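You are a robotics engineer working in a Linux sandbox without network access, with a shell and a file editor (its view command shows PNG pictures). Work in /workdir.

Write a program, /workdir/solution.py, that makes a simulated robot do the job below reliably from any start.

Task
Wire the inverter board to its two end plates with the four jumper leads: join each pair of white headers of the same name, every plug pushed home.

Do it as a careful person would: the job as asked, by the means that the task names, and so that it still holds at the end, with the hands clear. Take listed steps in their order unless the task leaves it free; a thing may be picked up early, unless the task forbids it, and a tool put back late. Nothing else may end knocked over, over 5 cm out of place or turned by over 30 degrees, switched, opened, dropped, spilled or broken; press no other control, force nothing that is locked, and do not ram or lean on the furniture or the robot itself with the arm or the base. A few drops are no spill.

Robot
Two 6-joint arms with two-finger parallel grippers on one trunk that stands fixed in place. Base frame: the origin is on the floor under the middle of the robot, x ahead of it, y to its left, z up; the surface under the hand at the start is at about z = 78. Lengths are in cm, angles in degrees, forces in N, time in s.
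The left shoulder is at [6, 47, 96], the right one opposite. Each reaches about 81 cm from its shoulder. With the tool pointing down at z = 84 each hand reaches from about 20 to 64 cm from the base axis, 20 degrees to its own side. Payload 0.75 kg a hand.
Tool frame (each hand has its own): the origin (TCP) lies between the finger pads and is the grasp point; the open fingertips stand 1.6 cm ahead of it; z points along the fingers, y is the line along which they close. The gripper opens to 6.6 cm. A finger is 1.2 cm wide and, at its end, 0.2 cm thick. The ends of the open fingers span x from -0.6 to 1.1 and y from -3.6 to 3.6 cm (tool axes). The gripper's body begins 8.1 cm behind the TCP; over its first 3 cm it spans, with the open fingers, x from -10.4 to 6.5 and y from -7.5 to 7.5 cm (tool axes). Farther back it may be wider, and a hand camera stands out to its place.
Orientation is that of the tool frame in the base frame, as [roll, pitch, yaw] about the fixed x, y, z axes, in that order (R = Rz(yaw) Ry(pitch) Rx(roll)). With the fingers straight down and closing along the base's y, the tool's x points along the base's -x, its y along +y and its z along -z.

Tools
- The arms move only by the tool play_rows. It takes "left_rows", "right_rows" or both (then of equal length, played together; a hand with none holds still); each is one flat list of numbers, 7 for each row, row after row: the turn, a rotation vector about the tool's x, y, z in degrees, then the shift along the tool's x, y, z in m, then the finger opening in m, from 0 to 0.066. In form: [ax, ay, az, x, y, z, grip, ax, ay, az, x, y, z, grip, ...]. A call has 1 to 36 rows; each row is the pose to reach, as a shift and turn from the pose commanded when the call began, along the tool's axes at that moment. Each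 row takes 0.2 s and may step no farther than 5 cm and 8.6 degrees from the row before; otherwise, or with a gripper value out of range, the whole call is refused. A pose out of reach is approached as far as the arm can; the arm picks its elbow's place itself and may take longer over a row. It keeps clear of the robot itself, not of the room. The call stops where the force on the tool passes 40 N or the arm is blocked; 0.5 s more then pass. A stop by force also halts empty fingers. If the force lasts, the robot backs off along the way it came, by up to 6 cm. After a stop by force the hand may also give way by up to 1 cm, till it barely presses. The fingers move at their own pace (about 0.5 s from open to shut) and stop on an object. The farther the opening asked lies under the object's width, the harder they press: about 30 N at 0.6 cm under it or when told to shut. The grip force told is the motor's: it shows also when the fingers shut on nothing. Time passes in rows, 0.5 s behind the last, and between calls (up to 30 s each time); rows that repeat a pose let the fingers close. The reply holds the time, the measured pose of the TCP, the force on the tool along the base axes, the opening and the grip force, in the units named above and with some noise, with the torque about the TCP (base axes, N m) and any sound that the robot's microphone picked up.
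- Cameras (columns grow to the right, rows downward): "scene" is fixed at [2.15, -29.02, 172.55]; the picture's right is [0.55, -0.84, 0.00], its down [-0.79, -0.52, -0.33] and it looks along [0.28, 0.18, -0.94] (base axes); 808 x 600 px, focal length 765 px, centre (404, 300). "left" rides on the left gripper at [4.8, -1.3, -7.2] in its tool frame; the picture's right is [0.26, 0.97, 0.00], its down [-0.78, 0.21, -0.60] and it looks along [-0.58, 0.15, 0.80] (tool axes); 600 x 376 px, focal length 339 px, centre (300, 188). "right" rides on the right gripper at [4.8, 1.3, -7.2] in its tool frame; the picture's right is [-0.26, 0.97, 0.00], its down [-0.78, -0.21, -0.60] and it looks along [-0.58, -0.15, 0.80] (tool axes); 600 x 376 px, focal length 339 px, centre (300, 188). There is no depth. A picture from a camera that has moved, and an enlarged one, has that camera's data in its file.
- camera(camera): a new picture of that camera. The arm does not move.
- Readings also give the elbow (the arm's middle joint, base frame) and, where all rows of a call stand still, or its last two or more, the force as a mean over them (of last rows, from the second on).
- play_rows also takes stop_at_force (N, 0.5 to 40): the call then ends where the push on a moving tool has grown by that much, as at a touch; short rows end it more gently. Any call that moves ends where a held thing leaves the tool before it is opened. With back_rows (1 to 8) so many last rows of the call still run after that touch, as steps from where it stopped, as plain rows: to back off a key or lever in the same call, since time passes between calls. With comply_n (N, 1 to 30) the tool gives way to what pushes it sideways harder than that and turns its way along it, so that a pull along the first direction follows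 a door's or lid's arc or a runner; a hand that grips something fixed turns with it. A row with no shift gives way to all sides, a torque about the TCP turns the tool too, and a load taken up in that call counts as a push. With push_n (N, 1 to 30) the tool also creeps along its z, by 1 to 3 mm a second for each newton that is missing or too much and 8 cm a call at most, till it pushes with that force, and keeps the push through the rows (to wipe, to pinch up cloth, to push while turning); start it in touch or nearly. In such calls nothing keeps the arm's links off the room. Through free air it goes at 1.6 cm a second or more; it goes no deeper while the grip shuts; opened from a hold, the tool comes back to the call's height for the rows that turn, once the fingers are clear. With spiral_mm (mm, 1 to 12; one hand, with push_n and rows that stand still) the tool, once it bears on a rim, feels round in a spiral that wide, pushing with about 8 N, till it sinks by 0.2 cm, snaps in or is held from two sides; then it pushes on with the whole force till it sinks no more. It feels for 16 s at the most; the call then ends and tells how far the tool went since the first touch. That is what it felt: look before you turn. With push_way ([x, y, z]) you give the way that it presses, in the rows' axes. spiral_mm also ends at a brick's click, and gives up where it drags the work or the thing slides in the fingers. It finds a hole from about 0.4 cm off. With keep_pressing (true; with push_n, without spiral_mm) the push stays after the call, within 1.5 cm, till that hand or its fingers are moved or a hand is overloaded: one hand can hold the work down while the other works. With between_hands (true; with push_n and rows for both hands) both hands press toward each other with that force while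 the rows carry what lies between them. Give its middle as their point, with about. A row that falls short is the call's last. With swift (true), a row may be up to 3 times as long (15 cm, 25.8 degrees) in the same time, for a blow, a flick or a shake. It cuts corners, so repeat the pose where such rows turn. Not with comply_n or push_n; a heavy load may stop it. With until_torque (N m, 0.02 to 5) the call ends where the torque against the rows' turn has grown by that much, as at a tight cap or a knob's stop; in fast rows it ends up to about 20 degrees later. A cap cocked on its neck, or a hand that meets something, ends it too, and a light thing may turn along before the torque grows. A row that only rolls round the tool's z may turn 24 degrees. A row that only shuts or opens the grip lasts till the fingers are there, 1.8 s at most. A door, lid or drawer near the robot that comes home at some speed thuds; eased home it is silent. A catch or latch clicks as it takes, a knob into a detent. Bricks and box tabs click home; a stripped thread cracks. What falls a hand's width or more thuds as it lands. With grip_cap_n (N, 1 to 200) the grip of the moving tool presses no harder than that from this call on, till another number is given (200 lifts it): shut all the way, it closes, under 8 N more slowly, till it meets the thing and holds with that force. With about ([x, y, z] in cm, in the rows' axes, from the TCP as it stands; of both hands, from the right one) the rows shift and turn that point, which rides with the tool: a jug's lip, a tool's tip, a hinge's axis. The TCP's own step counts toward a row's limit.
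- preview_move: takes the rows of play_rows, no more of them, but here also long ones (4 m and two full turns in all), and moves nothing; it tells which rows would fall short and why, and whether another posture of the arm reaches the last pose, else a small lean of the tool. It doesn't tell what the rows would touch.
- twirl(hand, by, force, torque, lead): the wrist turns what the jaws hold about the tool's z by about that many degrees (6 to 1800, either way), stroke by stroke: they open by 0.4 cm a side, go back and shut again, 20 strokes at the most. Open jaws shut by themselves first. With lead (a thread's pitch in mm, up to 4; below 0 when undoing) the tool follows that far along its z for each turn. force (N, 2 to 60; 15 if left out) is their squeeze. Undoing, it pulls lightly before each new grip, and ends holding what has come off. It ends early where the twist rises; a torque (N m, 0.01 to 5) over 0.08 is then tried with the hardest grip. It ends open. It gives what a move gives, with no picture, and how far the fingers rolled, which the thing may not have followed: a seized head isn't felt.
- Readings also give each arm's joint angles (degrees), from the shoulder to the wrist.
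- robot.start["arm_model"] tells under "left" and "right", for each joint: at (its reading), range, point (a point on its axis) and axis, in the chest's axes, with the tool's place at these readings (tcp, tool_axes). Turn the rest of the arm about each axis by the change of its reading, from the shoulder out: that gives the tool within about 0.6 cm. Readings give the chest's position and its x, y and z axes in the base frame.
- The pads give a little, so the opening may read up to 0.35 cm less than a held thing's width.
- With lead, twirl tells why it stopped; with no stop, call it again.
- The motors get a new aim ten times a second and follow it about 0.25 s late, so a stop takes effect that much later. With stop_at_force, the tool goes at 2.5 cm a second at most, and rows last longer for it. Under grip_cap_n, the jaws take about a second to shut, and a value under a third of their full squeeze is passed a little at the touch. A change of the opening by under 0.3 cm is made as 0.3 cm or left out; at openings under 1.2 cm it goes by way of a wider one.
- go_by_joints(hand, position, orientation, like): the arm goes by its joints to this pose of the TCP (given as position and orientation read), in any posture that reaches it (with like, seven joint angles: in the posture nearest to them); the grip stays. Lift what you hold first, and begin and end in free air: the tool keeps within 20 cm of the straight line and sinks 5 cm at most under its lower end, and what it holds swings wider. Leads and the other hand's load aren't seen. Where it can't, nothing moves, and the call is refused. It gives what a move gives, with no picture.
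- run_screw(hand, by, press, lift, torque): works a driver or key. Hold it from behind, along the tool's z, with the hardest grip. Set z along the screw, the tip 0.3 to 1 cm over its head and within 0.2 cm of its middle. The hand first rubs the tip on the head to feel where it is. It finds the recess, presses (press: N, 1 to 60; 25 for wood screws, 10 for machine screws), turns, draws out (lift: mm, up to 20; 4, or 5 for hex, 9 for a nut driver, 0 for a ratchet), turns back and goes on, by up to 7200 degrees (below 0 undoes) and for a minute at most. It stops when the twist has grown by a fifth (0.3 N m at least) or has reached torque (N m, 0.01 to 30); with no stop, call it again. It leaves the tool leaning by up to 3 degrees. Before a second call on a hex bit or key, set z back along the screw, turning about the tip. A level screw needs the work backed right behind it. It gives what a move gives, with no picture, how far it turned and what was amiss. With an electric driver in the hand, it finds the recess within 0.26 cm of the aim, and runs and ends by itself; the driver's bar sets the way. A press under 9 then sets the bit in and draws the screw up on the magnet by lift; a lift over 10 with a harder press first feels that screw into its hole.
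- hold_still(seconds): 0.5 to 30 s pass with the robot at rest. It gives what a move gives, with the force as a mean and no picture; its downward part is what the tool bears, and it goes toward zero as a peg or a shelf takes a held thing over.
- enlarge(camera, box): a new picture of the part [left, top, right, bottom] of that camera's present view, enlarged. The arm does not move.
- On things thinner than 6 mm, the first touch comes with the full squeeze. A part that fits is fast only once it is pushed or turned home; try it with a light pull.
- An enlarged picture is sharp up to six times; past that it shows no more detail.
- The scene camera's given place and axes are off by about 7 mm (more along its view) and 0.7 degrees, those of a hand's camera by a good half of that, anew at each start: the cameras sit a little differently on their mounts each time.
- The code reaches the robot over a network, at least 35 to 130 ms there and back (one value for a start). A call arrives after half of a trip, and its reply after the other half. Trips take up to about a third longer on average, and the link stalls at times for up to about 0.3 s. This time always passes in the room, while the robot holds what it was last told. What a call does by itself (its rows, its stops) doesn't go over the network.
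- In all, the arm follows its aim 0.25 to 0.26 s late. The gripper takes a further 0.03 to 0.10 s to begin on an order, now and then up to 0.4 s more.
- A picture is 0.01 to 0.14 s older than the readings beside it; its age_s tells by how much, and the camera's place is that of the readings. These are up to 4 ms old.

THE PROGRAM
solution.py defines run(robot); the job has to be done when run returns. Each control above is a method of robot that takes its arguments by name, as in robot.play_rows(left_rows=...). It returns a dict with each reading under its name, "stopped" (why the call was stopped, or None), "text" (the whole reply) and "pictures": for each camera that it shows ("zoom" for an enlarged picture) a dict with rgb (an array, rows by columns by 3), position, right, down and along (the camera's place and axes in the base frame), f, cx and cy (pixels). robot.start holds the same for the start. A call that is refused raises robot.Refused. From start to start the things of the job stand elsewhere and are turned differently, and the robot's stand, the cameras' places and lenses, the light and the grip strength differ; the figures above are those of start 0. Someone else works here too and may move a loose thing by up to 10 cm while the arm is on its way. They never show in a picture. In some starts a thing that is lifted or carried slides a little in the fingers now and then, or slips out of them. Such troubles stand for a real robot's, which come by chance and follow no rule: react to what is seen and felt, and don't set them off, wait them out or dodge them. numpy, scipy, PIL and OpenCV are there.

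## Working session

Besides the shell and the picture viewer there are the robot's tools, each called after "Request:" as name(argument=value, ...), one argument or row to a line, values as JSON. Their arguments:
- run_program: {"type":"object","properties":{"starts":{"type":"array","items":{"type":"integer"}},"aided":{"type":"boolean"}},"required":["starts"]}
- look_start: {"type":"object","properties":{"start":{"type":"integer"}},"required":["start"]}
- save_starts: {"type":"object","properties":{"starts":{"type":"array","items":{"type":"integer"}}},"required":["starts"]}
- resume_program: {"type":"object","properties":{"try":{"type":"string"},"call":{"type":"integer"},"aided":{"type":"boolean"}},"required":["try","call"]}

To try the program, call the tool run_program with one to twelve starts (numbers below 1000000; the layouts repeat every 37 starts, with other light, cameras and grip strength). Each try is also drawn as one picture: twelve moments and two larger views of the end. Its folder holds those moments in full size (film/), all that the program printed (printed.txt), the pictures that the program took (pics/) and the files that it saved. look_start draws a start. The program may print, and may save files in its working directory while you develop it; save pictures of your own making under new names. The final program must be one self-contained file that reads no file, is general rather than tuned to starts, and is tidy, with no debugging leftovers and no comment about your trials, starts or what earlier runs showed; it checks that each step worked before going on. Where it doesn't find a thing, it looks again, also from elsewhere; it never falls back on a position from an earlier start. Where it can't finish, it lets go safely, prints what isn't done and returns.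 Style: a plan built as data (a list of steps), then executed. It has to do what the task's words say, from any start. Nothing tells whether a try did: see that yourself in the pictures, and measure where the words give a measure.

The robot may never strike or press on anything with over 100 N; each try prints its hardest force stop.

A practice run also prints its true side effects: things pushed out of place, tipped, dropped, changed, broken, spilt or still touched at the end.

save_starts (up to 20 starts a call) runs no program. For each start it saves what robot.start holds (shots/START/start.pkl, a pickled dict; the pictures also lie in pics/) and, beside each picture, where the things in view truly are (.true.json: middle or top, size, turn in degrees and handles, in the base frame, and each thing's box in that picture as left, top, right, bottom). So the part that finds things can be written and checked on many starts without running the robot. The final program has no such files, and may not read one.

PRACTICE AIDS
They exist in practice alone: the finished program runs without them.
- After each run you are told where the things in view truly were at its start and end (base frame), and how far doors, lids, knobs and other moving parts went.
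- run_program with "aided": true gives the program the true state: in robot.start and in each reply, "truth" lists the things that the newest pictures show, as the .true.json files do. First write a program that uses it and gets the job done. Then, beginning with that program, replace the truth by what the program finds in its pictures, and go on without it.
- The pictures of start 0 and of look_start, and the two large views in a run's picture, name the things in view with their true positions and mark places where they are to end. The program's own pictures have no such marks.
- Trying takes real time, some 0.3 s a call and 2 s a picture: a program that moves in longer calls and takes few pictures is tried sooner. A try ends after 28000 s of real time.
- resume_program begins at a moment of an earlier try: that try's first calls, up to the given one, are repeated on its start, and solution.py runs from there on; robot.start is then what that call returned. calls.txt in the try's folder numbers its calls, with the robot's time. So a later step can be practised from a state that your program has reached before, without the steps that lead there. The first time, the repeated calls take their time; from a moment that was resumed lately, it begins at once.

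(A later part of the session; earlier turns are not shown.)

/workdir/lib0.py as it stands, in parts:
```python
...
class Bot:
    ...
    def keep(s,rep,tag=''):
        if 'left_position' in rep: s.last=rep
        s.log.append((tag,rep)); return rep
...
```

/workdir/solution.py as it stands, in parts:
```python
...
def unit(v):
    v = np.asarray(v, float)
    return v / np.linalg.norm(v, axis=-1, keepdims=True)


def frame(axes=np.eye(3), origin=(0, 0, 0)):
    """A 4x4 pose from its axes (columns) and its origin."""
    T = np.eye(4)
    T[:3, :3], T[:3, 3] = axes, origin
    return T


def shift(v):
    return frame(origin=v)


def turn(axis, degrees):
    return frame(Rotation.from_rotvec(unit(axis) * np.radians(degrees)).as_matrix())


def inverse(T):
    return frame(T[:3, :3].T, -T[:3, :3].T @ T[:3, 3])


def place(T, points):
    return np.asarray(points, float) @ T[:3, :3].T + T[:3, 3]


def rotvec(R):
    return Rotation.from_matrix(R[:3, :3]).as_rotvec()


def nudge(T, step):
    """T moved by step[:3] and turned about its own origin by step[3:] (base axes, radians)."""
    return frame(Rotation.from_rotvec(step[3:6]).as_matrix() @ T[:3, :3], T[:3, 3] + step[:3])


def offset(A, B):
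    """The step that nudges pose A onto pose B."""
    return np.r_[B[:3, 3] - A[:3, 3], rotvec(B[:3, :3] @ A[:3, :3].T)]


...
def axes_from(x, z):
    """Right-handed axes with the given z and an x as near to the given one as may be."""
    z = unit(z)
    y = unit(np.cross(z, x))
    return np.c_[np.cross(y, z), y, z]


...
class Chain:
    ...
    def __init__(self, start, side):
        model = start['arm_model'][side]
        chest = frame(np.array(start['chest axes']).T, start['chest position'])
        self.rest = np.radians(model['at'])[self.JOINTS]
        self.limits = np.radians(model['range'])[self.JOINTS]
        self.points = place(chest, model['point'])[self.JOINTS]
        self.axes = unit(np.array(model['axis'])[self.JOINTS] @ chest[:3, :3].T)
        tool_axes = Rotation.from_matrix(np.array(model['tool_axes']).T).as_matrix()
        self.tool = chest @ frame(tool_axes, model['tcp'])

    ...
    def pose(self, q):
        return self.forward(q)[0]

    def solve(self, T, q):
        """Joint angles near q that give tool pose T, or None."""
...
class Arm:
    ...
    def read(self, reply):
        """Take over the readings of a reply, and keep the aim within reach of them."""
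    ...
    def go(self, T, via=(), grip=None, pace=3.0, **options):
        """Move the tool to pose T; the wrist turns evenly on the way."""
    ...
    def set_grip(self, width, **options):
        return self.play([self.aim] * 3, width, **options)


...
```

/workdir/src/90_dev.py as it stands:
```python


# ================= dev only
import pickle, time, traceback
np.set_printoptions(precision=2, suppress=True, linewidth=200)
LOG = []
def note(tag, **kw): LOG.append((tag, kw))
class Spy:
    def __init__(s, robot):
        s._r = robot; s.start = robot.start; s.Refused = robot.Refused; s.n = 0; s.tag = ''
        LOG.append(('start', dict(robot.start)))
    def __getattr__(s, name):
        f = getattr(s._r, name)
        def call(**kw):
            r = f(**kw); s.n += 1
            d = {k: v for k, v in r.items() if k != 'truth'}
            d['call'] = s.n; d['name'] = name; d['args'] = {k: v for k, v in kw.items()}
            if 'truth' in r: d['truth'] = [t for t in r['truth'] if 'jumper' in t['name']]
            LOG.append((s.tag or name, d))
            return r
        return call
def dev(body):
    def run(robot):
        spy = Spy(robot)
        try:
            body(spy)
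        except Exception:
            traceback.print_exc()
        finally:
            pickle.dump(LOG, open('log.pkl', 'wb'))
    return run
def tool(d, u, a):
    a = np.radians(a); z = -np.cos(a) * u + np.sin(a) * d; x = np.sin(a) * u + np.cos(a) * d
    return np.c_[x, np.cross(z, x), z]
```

View /workdir/tmp/m1.png

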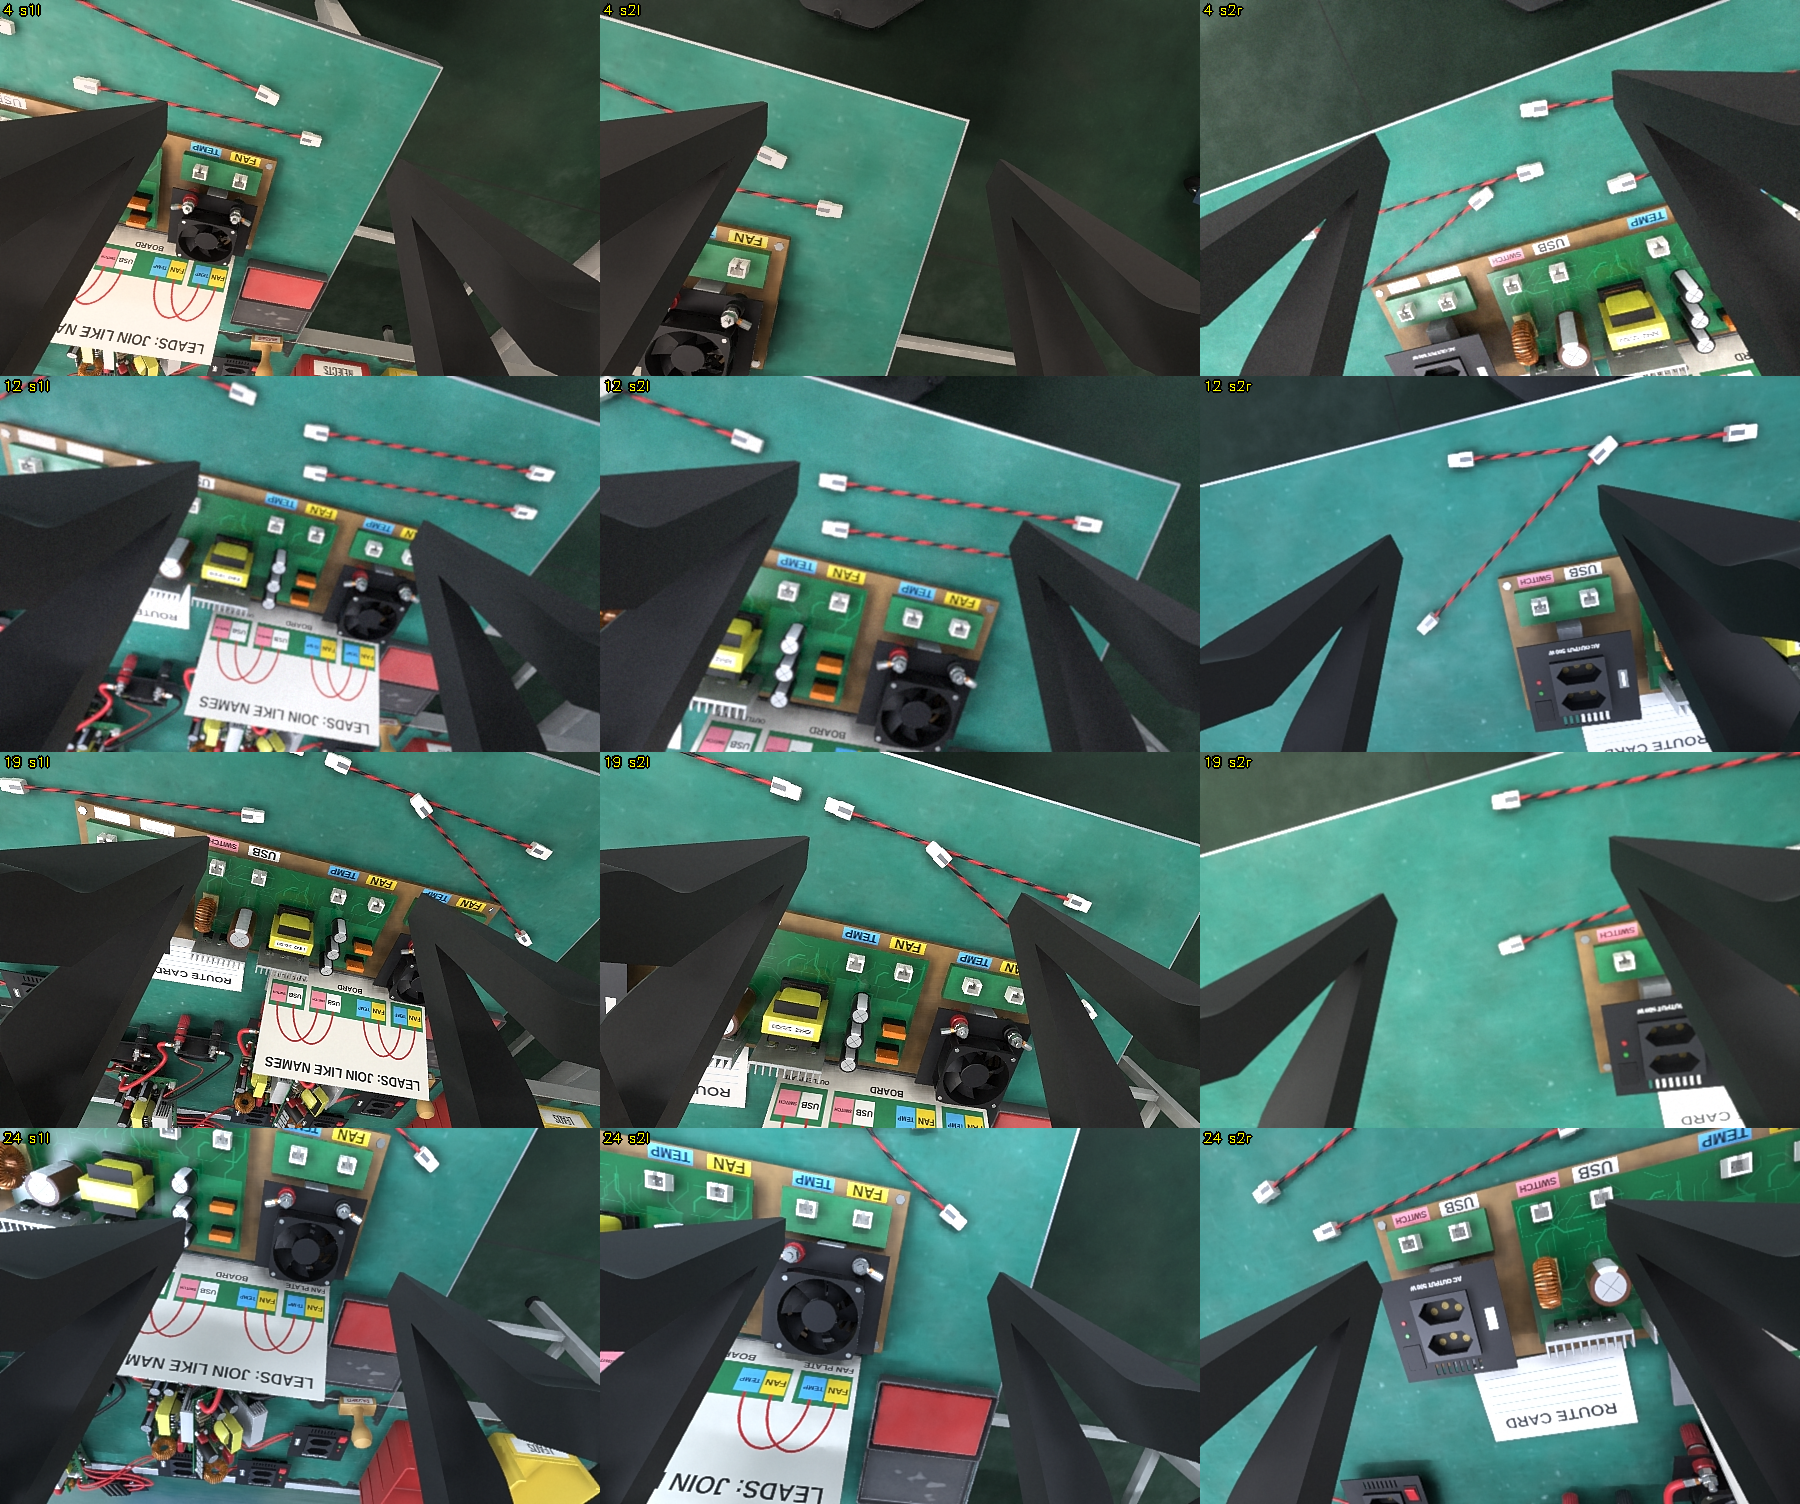

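```bash
cd /workdir; cat > src/30_vision.py <<'EOF'


# ---------------------------------------------------------------- fitting shapes to pictures

WHITE, BRIGHT = 0, 1        # channels: the least and the greatest of red, green and blue


class View:
    """A picture with its camera. What is found in it is in the base frame as that hand reads it."""

    def __init__(self, picture):
        self.rgb = np.asarray(picture['rgb'], np.float32)
        axes = np.array([picture['right'], picture['down'], picture['along']], float).T
        self.pose = frame(Rotation.from_matrix(axes).as_matrix(), picture['position'])
        self.eye = self.pose[:3, 3]
        self.f = float(picture['f'])
        self.centre = np.array([picture['cx'], picture['cy']], float)
        self.size = np.array(self.rgb.shape[1::-1])
        smooth = cv2.GaussianBlur(self.rgb, (0, 0), 0.7)
        self.channels = [smooth.min(2), smooth.max(2)]
        self.hidden = np.zeros(self.rgb.shape[:2], np.uint8)
        self.slopes = {}

    def local(self, points):
        return (np.asarray(points, float) - self.eye) @ self.pose[:3, :3]

    def pixels(self, points):
        p = self.local(points)
        return self.centre + self.f * p[..., :2] / np.maximum(p[..., 2:], 0.3)

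    def rays(self, pixels):
        flat = (np.asarray(pixels, float) - self.centre) / self.f
        return unit(np.concatenate([flat, np.ones_like(flat[..., :1])], -1)) @ self.pose[:3, :3].T

    def on_level(self, pixels, height):
        rays = self.rays(pixels)
        return self.eye + rays * (height - self.eye[2]) / np.minimum(rays[..., 2:], -1e-3)

    def scale(self, point):
        """Pixels per cm at a point."""
        return self.f / max(self.local(point)[2], 0.3)

    def hide(self, corners, margin=3):
        """Mark the part of the picture that a convex body covers."""
        hull = cv2.convexHull(np.clip(self.pixels(corners), -2e4, 2e4).astype(np.int32))
        cv2.fillConvexPoly(self.hidden, hull, 1)
        cv2.polylines(self.hidden, [hull], True, 1, 2 * margin)

    def shows(self, pixels, border=3):
        inside = np.all((pixels > border) & (pixels < self.size - border), -1)
        u = np.clip(pixels, 0, self.size - 1).astype(int)
        return inside & (self.hidden[u[..., 1], u[..., 0]] == 0)

    def slope(self, channel, blur):
        """The channel's gradient, squashed to a length under one."""
        if (channel, blur) not in self.slopes:
            image = cv2.GaussianBlur(self.channels[channel], (0, 0), blur)
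            g = np.dstack([cv2.Sobel(image, -1, 1, 0, scale=1 / 8), cv2.Sobel(image, -1, 0, 1, scale=1 / 8)])
            g /= np.linalg.norm(g, axis=2, keepdims=True) + 8 / blur
            self.slopes[channel, blur] = g * (self.hidden == 0)[..., None]
        return self.slopes[channel, blur]


def lookup(image, pixels):
    u = (pixels - 0.5).astype(np.float32)
    return cv2.remap(image, u[..., 0], u[..., 1], cv2.INTER_LINEAR, borderMode=cv2.BORDER_REPLICATE)


class Part:
    """A convex piece of a shape, lighter (sign 1) or darker (-1) than what lies round it."""

    def __init__(self, name, corners, channel=WHITE, sign=1, facing=None, behind=(), keep=None):
        self.name, self.corners = name, np.array(corners, float)
        self.channel, self.sign, self.facing, self.behind, self.keep = channel, sign, facing, behind, keep


def block(x, y, z, bevel=0.0):
    """Corners of a box with bevelled edges, given its three ranges."""
    corners = []
    for ends in itertools.product((0, 1), repeat=3):
        corner = np.array([span[end] for span, end in zip((x, y, z), ends)], float)
        inward = bevel * (1 - 2 * np.array(ends))
        corners += [corner + inward * (1 - axis) for axis in np.eye(3)] if bevel else [corner]
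    return np.array(corners)


def outside(hull, pixels, margin):
    """Which pixels lie farther than margin outside a convex polygon."""
    edges = np.roll(hull, -1, 0) - hull
    normals = edges[:, ::-1] * [1, -1] / (np.linalg.norm(edges, axis=1, keepdims=True) + 1e-9)
    normals *= np.sign(np.sum(normals * (hull - hull.mean(0)), 1, keepdims=True))
    return np.max(np.sum((pixels[:, None] - hull) * normals, 2), 1) > margin


class Outline:
    """Points on the edges that a shape at pose T shows in a view, with their light-to-dark normals."""

    def __init__(self, view, shape, T, spacing=4.0):
        hulls, rows = {}, [np.zeros((0, 7))]
        for part in shape:
            world = place(T, part.corners)
            flat = view.pixels(world)
            if view.local(world)[:, 2].min() < 1.5 or (flat.max(0) < 0).any() or (flat.min(0) > view.size).any():
                continue
            if part.facing is not None and unit(view.eye - world[0]) @ T[:3, :3] @ part.facing < 0.12:
                continue
            order = cv2.convexHull(flat.astype(np.float32), returnPoints=False).ravel()
            hulls[part.name] = part.corners[order], flat[order]
        for index, part in enumerate(shape):
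            if part.name not in hulls:
                continue
            corners, flat = hulls[part.name]
            along = np.roll(flat, -1, 0) - flat
            lengths = np.linalg.norm(along, axis=1)
            counts = np.where(lengths > 4, np.clip(lengths // spacing, 1, 60), 0).astype(int)
            edge = np.repeat(np.arange(len(flat)), counts)
            if not len(edge):
                continue
            share = np.concatenate([(np.arange(n) + 0.75) / (n + 0.5) for n in counts])[:, None]
            points = corners[edge] + share * (np.roll(corners, -1, 0) - corners)[edge]
            normals = along[edge, ::-1] * [1, -1] / lengths[edge, None]
            normals *= part.sign * np.sign(np.sum(normals * (flat[edge] - flat.mean(0)), 1, keepdims=True))
            pixels = view.pixels(place(T, points))
            good = view.shows(pixels)
            for name in part.behind:
                if name in hulls:
                    good &= outside(hulls[name][1], pixels, 1.5)
            if part.keep:
                good &= part.keep(points)
            rows.append(np.c_[points, normals, np.full((len(edge), 2), [part.channel, index])][good])
        table = np.vstack(rows)
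        self.view, self.points, self.normals = view, table[:, :3], table[:, 3:5]
        self.channel, self.part = table[:, 5].astype(int), table[:, 6].astype(int)
        self.pixels = view.pixels(place(T, self.points))

    def measure(self, reach):
        """For each point, how far along its normal the picture's edge lies (nan where there is none)."""
        if not len(self.points):
            return np.zeros(0)
        steps = np.arange(-reach - 1.5, reach + 1.51, 0.5)
        line = self.pixels[:, None] + self.normals[:, None] * steps[:, None]
        side = self.normals[:, None, ::-1] * [1, -1]
        profile = np.zeros(line.shape[:2])
        for channel in np.unique(self.channel):
            rows = self.channel == channel
            profile[rows] = sum(lookup(self.view.channels[channel], line[rows] + k * side[rows]) for k in (-1.5, 0, 1.5)) / 3
        drop, steps = (profile[:, :-4] - profile[:, 4:]) / 2, steps[2:-2]
        before, here, after = drop[:, :-2], drop[:, 1:-1], drop[:, 2:]
        merit = np.where((here >= before) & (here > after) & (here > 2.0), np.sqrt(np.abs(here)), 0)
        merit = merit * np.exp(-0.5 * (steps[1:-1] / reach) ** 2)
        best = np.arange(len(drop)), merit.argmax(1)
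        fine = 0.25 * (before[best] - after[best]) / np.minimum(before[best] - 2 * here[best] + after[best], -1e-6)
        return np.where(merit[best] > 0, steps[1:-1][best[1]] + fine, np.nan)

    def slide(self, reach, blur):
        """The shift in the picture that best lays the outline on edges, and how well (0 to 1)."""
        reach = int(reach)
        total = np.zeros((2 * reach + 1, 2 * reach + 1), np.float32)
        for channel in np.unique(self.channel):
            slope = np.pad(self.view.slope(channel, blur), ((reach, reach), (reach, reach), (0, 0)))
            rows = self.channel == channel
            for (u, v), normal in zip(self.pixels[rows].astype(int), self.normals[rows].astype(np.float32)):
                total += np.maximum(-slope[v:v + 2 * reach + 1, u:u + 2 * reach + 1] @ normal, 0) ** 2
        v, u = np.unravel_index(total.argmax(), total.shape)
        return np.array([u - reach, v - reach], float), total[v, u] / (len(self.points) + 10)


class Fit:
    """A pose found by fit(), with the share of each part's outline that lies on edges."""

    def __init__(self, pose, shape, parts, hits, spread):
        self.pose, self.spread = pose, spread
        self.count = len(hits)
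        self.score = hits.sum() / (len(hits) + 5)
        self.parts = {shape[i].name: (hits[parts == i].mean(), int(np.sum(parts == i))) for i in np.unique(parts)}

    def support(self, name):
        return self.parts.get(name, (0.0, 0))[0]


def fit(views, shape, T, sigma, reaches, prior=None, axes=np.eye(3)):
    """Move a shape from pose T onto the edges in the views.

    reaches are the search widths (cm) of the rounds; sigma (cm, degrees; along axes) ties the pose to prior.
    """
    prior = T if prior is None else prior
    sigma = np.r_[np.ones(3) * sigma[0], np.radians(np.ones(3) * sigma[1])]
    tie = np.kron(np.eye(2), axes.T) / sigma[:, None]
    bloom, normal = 0.0, np.eye(7)
    for reach in reaches:
        seen = []
        for view in views:
            outline = Outline(view, shape, T)
            width = max(2.0, reach * view.scale(T[:3, 3]))
            found = outline.measure(width)
            good = np.isfinite(found)
            edges = outline.pixels[good] + outline.normals[good] * found[good, None]
            seen.append((view, outline.points[good], outline.normals[good], edges, max(0.5, width / 4)))
        for _ in range(4):
            rows, wants = [np.c_[tie, np.zeros(6)], np.eye(7)[6:] / 0.3], [tie @ offset(T, prior), [-bloom / 0.3]]
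            for view, points, normals, edges, noise in seen:
                world = place(T, points)
                p = view.local(world)
                pull = np.c_[normals, -np.sum(normals * p[:, :2], 1) / p[:, 2]] * view.f / p[:, 2:] @ view.pose[:3, :3].T
                miss = np.sum((edges - view.pixels(world)) * normals, 1) - bloom
                weight = 1 / (1 + (miss / noise / 1.5) ** 2) / (2 * noise)
                rows.append(np.c_[pull, np.cross(world - T[:3, 3], pull), np.ones(len(p))] * weight[:, None])
                wants.append(miss * weight)
            A = np.vstack(rows)
            normal = A.T @ A
            step = np.linalg.solve(normal, A.T @ np.concatenate(wants))
            T, bloom = nudge(T, step), bloom + step[6]
    outlines = [Outline(view, shape, T) for view in views]
    hits = np.concatenate([np.abs(outline.measure(2.5) - bloom) < 1.0 for outline in outlines])
    spread = np.sqrt(np.diag(np.linalg.inv(normal)))
    result = Fit(T, shape, np.concatenate([outline.part for outline in outlines]), hits, spread)
    result.bloom = bloom
    return result


def seek(view, shape, poses, reach, keep=1):
    """The best few of these poses, each first slid across the view by up to reach cm."""
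    ranked = []
    for T in poses:
        scale = view.scale(T[:3, 3])
        move, merit = Outline(view, shape, T, 6.0).slide(min(reach * scale, 150), 1.5)
        ranked.append((merit, shift(view.pose[:3, :2] @ move / scale) @ T))
    return [T for _, T in sorted(ranked, key=lambda entry: -entry[0])[:keep]]
EOF
cat > src/35_shapes.py <<'EOF'


# ---------------------------------------------------------------- the parts' shapes

# A plug's x is its key side (the one with the stripe and the rib), its z points to its tip.
PLUG_BODY = block((-0.436, 0.436), (-0.55, 0.55), (-1.0, 0.1), 0.06)
PLUG_NOSE = np.vstack([block((-0.32, 0.32), (-0.48, 0.48), (0.1, 0.9)), block((-0.32, 0.32), (-0.41, 0.41), (0.9, 1.0))])
PLUG = [Part('body', PLUG_BODY, behind=['nose']),
        Part('nose', PLUG_NOSE, behind=['body']),
        Part('stripe', block((0.447, 0.447), (-0.187, 0.187), (-0.931, 0.045)), sign=-1, facing=X)]

# The jig's z is up and its x points away from the robot; its origin is on the line of the headers' mouths.
SLOTS = np.array([18.0, 14.0, 8.0, 4.0, -4.0, -8.0, -14.0, -18.0])
RIM = 2.4                                                   # height of the mouths over the bench
HEADER = block((-0.614, 0.484), (-0.644, 0.644), (-1.015, 0.0), 0.02)
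MOUTH = block((-0.35, 0.33), (-0.49, 0.49), (-0.015, -0.015))
LABEL = block((-2.477, -1.471), (-1.5, 1.5), (-1.8, -1.8))
SEATED = frame(np.diag([-1.0, 1.0, -1.0]), [0, 0, 0.1])     # a plug that is home, in its header's frame


def jig_shape(origin):
    """Headers and labels, with the mouth at y = origin as their origin."""
    parts = []
    for slot, y in enumerate(SLOTS - origin):
        parts += [Part(('header', slot), HEADER + y * Y), Part(('label', slot), LABEL + y * Y, BRIGHT)]
    return parts


def finger_corners(width, side, length):
    """The last length cm of one finger, in the tool frame."""
    return [[x, side * (width / 2 + y), 1.6 - back] for back in (0, length)
            for x in (-0.25 - 0.354 * back, 0.75 + 0.188 * back) for y in (0.095 * back, 0.166 + 0.454 * back)]


def finger_shape(width):
    return [Part(side, finger_corners(width, side, 2.0), BRIGHT, -1, keep=lambda p: p[:, 2] > -0.35) for side in (1, -1)]
EOF
cat >> src/90_dev.py <<'EOF'
def draw(view, items, name=None):
    im = view.rgb[:, :, ::-1].astype(np.uint8).copy()
    im[view.hidden > 0] = im[view.hidden > 0] * 0.7 + np.array([60, 0, 0])
    for shape, T in items:
        o = Outline(view, shape, T); d = o.measure(2.5)
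        for u, e in zip(o.pixels, d):
            cv2.circle(im, (int((u[0] - 0.5) * 8), int((u[1] - 0.5) * 8)), 6, (255, 0, 255) if abs(e) < 1.2 else (0, 255, 255), -1, cv2.LINE_AA, 3)
    if name:
        draw.n = getattr(draw, 'n', 0) + 1
        cv2.imwrite(f'dbg_{draw.n:03d}_{name}.png', im)
    return im
def show(T): return np.r_[T[:3, 3], np.degrees(rotvec(T))]
def showstep(s): return np.r_[s[:3], np.degrees(s[3:6])]
EOF
cat > src/40_hand.py <<'EOF'


# ---------------------------------------------------------------- a hand with its camera

class Hand(Arm):
    """An arm with its camera. fingers is where that camera sees the tool, in the tool frame as read."""
    PICTURE = np.array([600.0, 376.0])

    def __init__(self, robot, side):
        super().__init__(robot, side)
        self.camera = inverse(self.pose) @ View(robot.start['pictures'][side]).pose
        self.focal = robot.start['pictures'][side]['f']
        self.fingers = np.eye(4)

    def look(self, at=None, zoom=1.0, mask=True):
        """A new view; with at and zoom, enlarged round that point."""
        if at is None:
            view = View(self.robot.camera(camera=self.side)['pictures'][self.side])
        else:
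            p = place(inverse(self.pose @ self.camera), at)
            size = self.PICTURE / zoom
            corner = np.clip(self.PICTURE / 2 + self.focal * p[:2] / p[2] - size / 2, 0, self.PICTURE - size)
            box = [float(v) for v in (*corner, *(corner + size))]
            view = View(self.robot.enlarge(camera=self.side, box=box)['pictures']['zoom'])
        view.tool = view.pose @ inverse(self.camera)
        if mask:
            for side in (1, -1):
                view.hide(place(view.tool @ self.fingers, finger_corners(self.width, side, 6.0)))
        return view

    def find_fingers(self):
        """Measure where the camera sees the fingertips; the bench has to be behind them."""
        view = self.look(place(self.pose, [0.25, 0, 1.2]), 2.2, mask=False)
        shape = finger_shape(self.width)
        ray = unit(view.tool[:3, 3] - view.eye)
        starts = seek(view, shape, [shift(ray * d) @ view.tool for d in np.arange(-0.9, 1.0, 0.3)], 1.0, keep=2)
        best = max((fit([view], shape, T, (1.0, 0.4), (0.1, 0.06, 0.03, 0.02)) for T in starts), key=lambda f: f.score)
        self.fingers = inverse(view.tool) @ best.pose
        return best, view
EOF
cat > exp.py <<'EOF'
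def grasp_of(a, u=-0.02, d=-0.47):
    G=frame(tool(Z,X,a)); G[:3,3]=np.array([u,0,d])-G[:3,:3]@[0.25,0,1.6]; return G
def see_plug(h,P,wide):
    v=h.look(P[:3,3],2.5 if wide else 4.5)
    ray=unit(P[:3,3]-v.eye)
    hyp=[shift(ray*d)@P@turn(X,r) for d in ((-1,0,1) if wide else (0,)) for r in ((-6,0,6) if wide else (0,))]
    f=max((fit([v],PLUG,T,(1,6),(0.12,0.08,0.04,0.02,0.02)) for T in seek(v,PLUG,hyp,1.6 if wide else 0.5,2)),key=lambda f:f.score)
    print('plug',showstep(offset(P,f.pose)),round(f.score,2),showstep(f.spread),round(f.bloom,2)); draw(v,[(PLUG,f.pose)],'plug')
    return f.pose
def in_hand(h,held,name='held'):
    v=h.look(place(h.pose@held,[0,0,0]),5.5); P=v.tool@held
    f=fit([v],PLUG,seek(v,PLUG,[P],0.3)[0],(0.3,5),(0.1,0.06,0.03,0.02,0.02))
    new=inverse(v.tool)@f.pose
    print('held: change in plug frame',show(inverse(held)@new),round(f.score,2),showstep(f.spread),round(f.bloom,2)); draw(v,[(PLUG,f.pose)],name)
    return new
def see_head(h,H,slot,held,wide):
    shape=jig_shape(SLOTS[slot]); vs=[h.look()]+[h.look(H[:3,3]-Z*0.5,3.5)]*(not wide)
    for v in vs:
        if held is not None:
            for c in (PLUG_BODY,PLUG_NOSE): v.hide(place(v.tool@held,c))
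    v=vs[0]; ray=unit(H[:3,3]-v.eye)
    hyp=[shift(ray*d)@nudge(H,np.r_[0,0,0,ray*np.radians(r)]) for d in ((-1.2,-0.6,0,0.6,1.2) if wide else (0,)) for r in ((-4,-2,0,2,4) if wide else (0,))]
    f=max((fit([v],shape,T,(1,4),(0.2,0.15,0.1,0.06,0.03)) for T in seek(v,shape,hyp,2 if wide else 0.5,3)),key=lambda f:f.score)
    if not wide: f=fit(vs,shape,f.pose,(0.5,1),(0.05,0.03,0.02))
    print('head',showstep(offset(H,f.pose)),'abs',show(f.pose),round(f.score,2),showstep(f.spread),round(f.bloom,2))
    for v in vs: draw(v,[(shape,f.pose)],'head')
    return f.pose
def settle(h,T,tol=0.1,n=4):
    for i in range(n):
        h.go(T,pace=1.0); e=offset(h.pose,T)
        if np.linalg.norm(e[:3])<tol: break
    print('settle',i,showstep(e))
@dev
def run(robot):
    L,R=Hand(robot,'left'),Hand(robot,'right'); h=L; a=40
    R.go(frame(tool(-X,Z,0),[28,-38,106]))
    P=frame(axes_from(Z,turn(Z,3)[:3,:3]@Y),[29.8,9.6,78.44]); G=grasp_of(a)
    h.go(shift(Z*5)@P@G,grip=3.0)
    f,v=h.find_fingers(); print('fingers',show(h.fingers),f.score); draw(v,[(finger_shape(h.width),f.pose)],'fing')
    GT=G@inverse(h.fingers)
    P=see_plug(h,P,True)
    h.go(shift(Z*2)@P@GT,grip=2.2); P=see_plug(h,P,False)
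    settle(h,shift(Z*1)@P@GT); P=see_plug(h,P,False)
    settle(h,P@GT); P=see_plug(h,P,False)
    print('tool in plug, vs wanted',show(inverse(P)@h.pose@inverse(GT)))
    held=inverse(h.pose)@P
    r=h.set_grip(0.0); print('grip',h.width,r['left_grasp_force'])
    held=in_hand(h,held)
    h.go(shift(Z*4)@h.pose); print('grip',h.width,h.reply['left_grasp_force'])
    held=in_hand(h,held)
    robot.tag='scene'; robot.enlarge(camera='scene',box=[200,120,500,340]); robot.tag=''
    slot=0; H=frame(np.eye(3),[39.2,-13.3+SLOTS[slot],80.4])
    h.go(shift([-2,0,4])@H@SEATED@inverse(held))
    robot.tag='scene'; robot.enlarge(camera='scene',box=[200,120,500,340]); robot.tag=''
    held=in_hand(h,held)
    H=see_head(h,H,slot,held,True)
    h.go(shift([0,0,2.2])@H@SEATED@inverse(held)); H=see_head(h,H,slot,held,False)
    for i in range(3):
        settle(h,shift([0,0,1.15])@H@SEATED@inverse(held),0.05); H=see_head(h,H,slot,held,False); held=in_hand(h,held)
        print('plug vs seat',show(inverse(H)@h.pose@held@inverse(SEATED)))
    print('call',robot.n)
    pickle.dump((H,held,h.fingers,h.aim),open('/workdir/tmp/state.pkl','wb'))
    robot.tag='scene'; robot.enlarge(camera='scene',box=[200,120,500,340]); robot.tag=''
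EOF
cat > build.sh <<'EOF'
#!/bin/bash
cd /workdir; cat src/[1-8]*.py src/90_dev.py ${1:-exp.py} > solution.py
EOF
chmod +x build.sh; ./build.sh
```

```text
(no output)
```

Request:
run_program(
  starts=[0],
)

```text
start 0: the program ran to its end; ended at 29 s after 45 calls; force stops 0; side effects: jumper a is still touched; picture: runs/012_start0/film.png
truly, at the start (base frame, cm): jumper lead middle [28.3, 3.2, 78.2]; white jumper plug middle [27.5, 13.7, 78.4], turned -176.0 degrees; white jumper plug middle [29.1, -7.2, 78.4], turned 4.0 degrees; jumper lead middle [31.2, -34.7, 78.2]; white jumper plug middle [28.7, -24.5, 78.4], turned -167.0 degrees; white jumper plug middle [33.6, -44.9, 78.4], turned 13.0 degrees; jumper lead middle [30.4, -0.9, 78.2]; white jumper plug middle [29.8, 9.6, 78.4], turned -177.0 degrees; white jumper plug middle [31.0, -11.4, 78.4], turned 3.0 degrees; jumper lead middle [32.4, -29.9, 78.2]; white jumper plug middle [30.0, -19.7, 78.4], turned -167.0 degrees; white jumper plug middle [34.8, -40.1, 78.4], turned 13.0 degrees; wiring chart middle [53.1, -3.5, 84.2], turned -90.0 degrees; fan plate of the leaning inverter of the left stac middle [61.4, 1.1, 79.8], turned -90.0 degrees; ink pad middle [59.0, 13.8, 78.8], turned -90.0 degrees; fan rotor of the leaning inverter of the left stac middle [62.7, 1.1, 80.4], turned to 0.0 degrees (shut 0.0, open 360.0)
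truly, at the end (base frame, cm): jumper lead middle [28.3, 3.2, 78.2]; white jumper plug middle [29.1, -7.2, 78.4], turned 4.0 degrees; jumper lead middle [31.2, -34.7, 78.2]; white jumper plug middle [28.7, -24.5, 78.4], turned -167.0 degrees; white jumper plug middle [33.6, -44.9, 78.4], turned 13.0 degrees; jumper lead middle [37.1, -0.8, 84.8]; white jumper plug middle [38.6, 4.9, 82.0], turned -90.0 degrees; white jumper plug middle [34.2, -7.3, 79.0], turned -118.0 degrees; jumper lead middle [32.4, -29.9, 78.2]; white jumper plug middle [30.0, -19.7, 78.4], turned -167.0 degrees; white jumper plug middle [34.8, -40.1, 78.4], turned 13.0 degrees; wiring chart middle [53.1, -3.5, 84.2], turned -90.0 degrees; ink pad middle [59.0, 13.8, 78.8], turned -90.0 degrees; fan plate of the leaning inverter of the left stac middle [61.4, 1.1, 79.8], turned -90.0 degrees; fan rotor of the leaning inverter of the left stac middle [62.7, 1.1, 80.4], turned to 0.0 degrees (shut 0.0, open 360.0); black battery cable middle [64.8, 3.7, 81.1]
truly, parts that move: fan rotor of the leaning inverter of the left stac turns from 0 (shut) to 360 (open) degrees: 0 at the start, 0 to 0 on the way, 0 at the end
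fingers [-0.41 -0.    0.36  0.02 -0.09  0.28] 0.9308176100628931
plug [-0.13 -0.21 -0.95 -0.31  0.21  2.24] 0.93 [0.   0.01 0.05 0.64 0.46 0.25] 0.17
plug [ 0.03  0.01  0.06 -0.08  0.15  0.08] 0.95 [0.   0.   0.01 0.22 0.16 0.09] 0.01
settle 0 [ 0.03  0.08 -0.03  0.31  0.3   0.18]
plug [ 0.02  0.03  0.01 -0.03  0.03  0.06] 0.95 [0.   0.   0.01 0.21 0.16 0.08] -0.0
settle 3 [-0.06 -0.03 -0.23  0.   -0.    0.09]
plug [-0.02 -0.02 -0.01 -0.05 -0.02 -0.02] 0.95 [0.   0.   0.01 0.2  0.15 0.08] -0.04
tool in plug, vs wanted [ 0.24  0.09  0.04 -0.07  0.05  0.02]
grip 0.95 29.9
held: change in plug frame [ 0.04  0.12  0.14 -0.04  0.15 -0.16] 0.92 [0.   0.   0.02 0.22 0.28 0.14] -0.11
grip 0.95 30.4
held: change in plug frame [-0.01  0.    0.   -0.01  0.01  0.08] 0.92 [0.   0.   0.01 0.22 0.23 0.11] -0.16
held: change in plug frame [-0.01  0.    0.   -0.34  0.03  0.48] 0.88 [0.01 0.   0.   0.12 0.22 0.24] -0.15
head [ 0.16  0.79  0.15 -1.64  0.42  2.15] abs [39.36  5.49 80.55 -1.64  0.42  2.15] 0.91 [0.07 0.02 0.04 0.67 2.24 1.23] 0.24
head [ 0.08 -0.01  0.05 -0.24  0.59  0.01] abs [39.44  5.48 80.6  -1.86  1.01  2.16] 0.98 [0.02 0.   0.01 0.15 0.43 0.23] 0.12
settle 3 [ 0.03 -0.06  0.08 -0.25 -0.06  0.09]
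head [-0.01  0.04  0.    0.24  0.14  0.17] abs [39.43  5.52 80.61 -1.62  1.15  2.33] 0.97 [0.01 0.   0.01 0.12 0.3  0.16] 0.19
held: change in plug frame [ 0.01 -0.   -0.    0.15  0.08 -0.23] 0.84 [0.02 0.   0.   0.14 0.25 0.29] -0.07
plug vs seat [-0.06 -0.    1.06 -0.13  0.   -0.02]
settle 2 [0.01 0.   0.05 0.13 0.01 0.02]
head [-0.   -0.01 -0.   -0.02  0.03 -0.04] abs [39.43  5.51 80.61 -1.65  1.18  2.3 ] 0.97 [0.01 0.   0.01 0.12 0.31 0.15] 0.18
held: change in plug frame [ 0.01 -0.   -0.    0.08  0.06 -0.16] 0.87 [0.01 0.   0.   0.13 0.23 0.27] -0.02
plug vs seat [-0.05 -0.03  1.11 -0.19  0.03  0.18]
settle 1 [-0.01  0.    0.02  0.31  0.08 -0.23]
head [ 0.02  0.01 -0.01 -0.1   0.23  0.01] abs [39.45  5.52 80.6  -1.74  1.41  2.31] 0.98 [0.01 0.   0.01 0.12 0.29 0.16] 0.21
held: change in plug frame [-0.02  0.    0.   -0.11 -0.25  0.28] 0.93 [0.01 0.   0.   0.12 0.21 0.24] -0.1
plug vs seat [-0.01 -0.05  1.13 -0.12 -0.56 -0.08]
call 44
```

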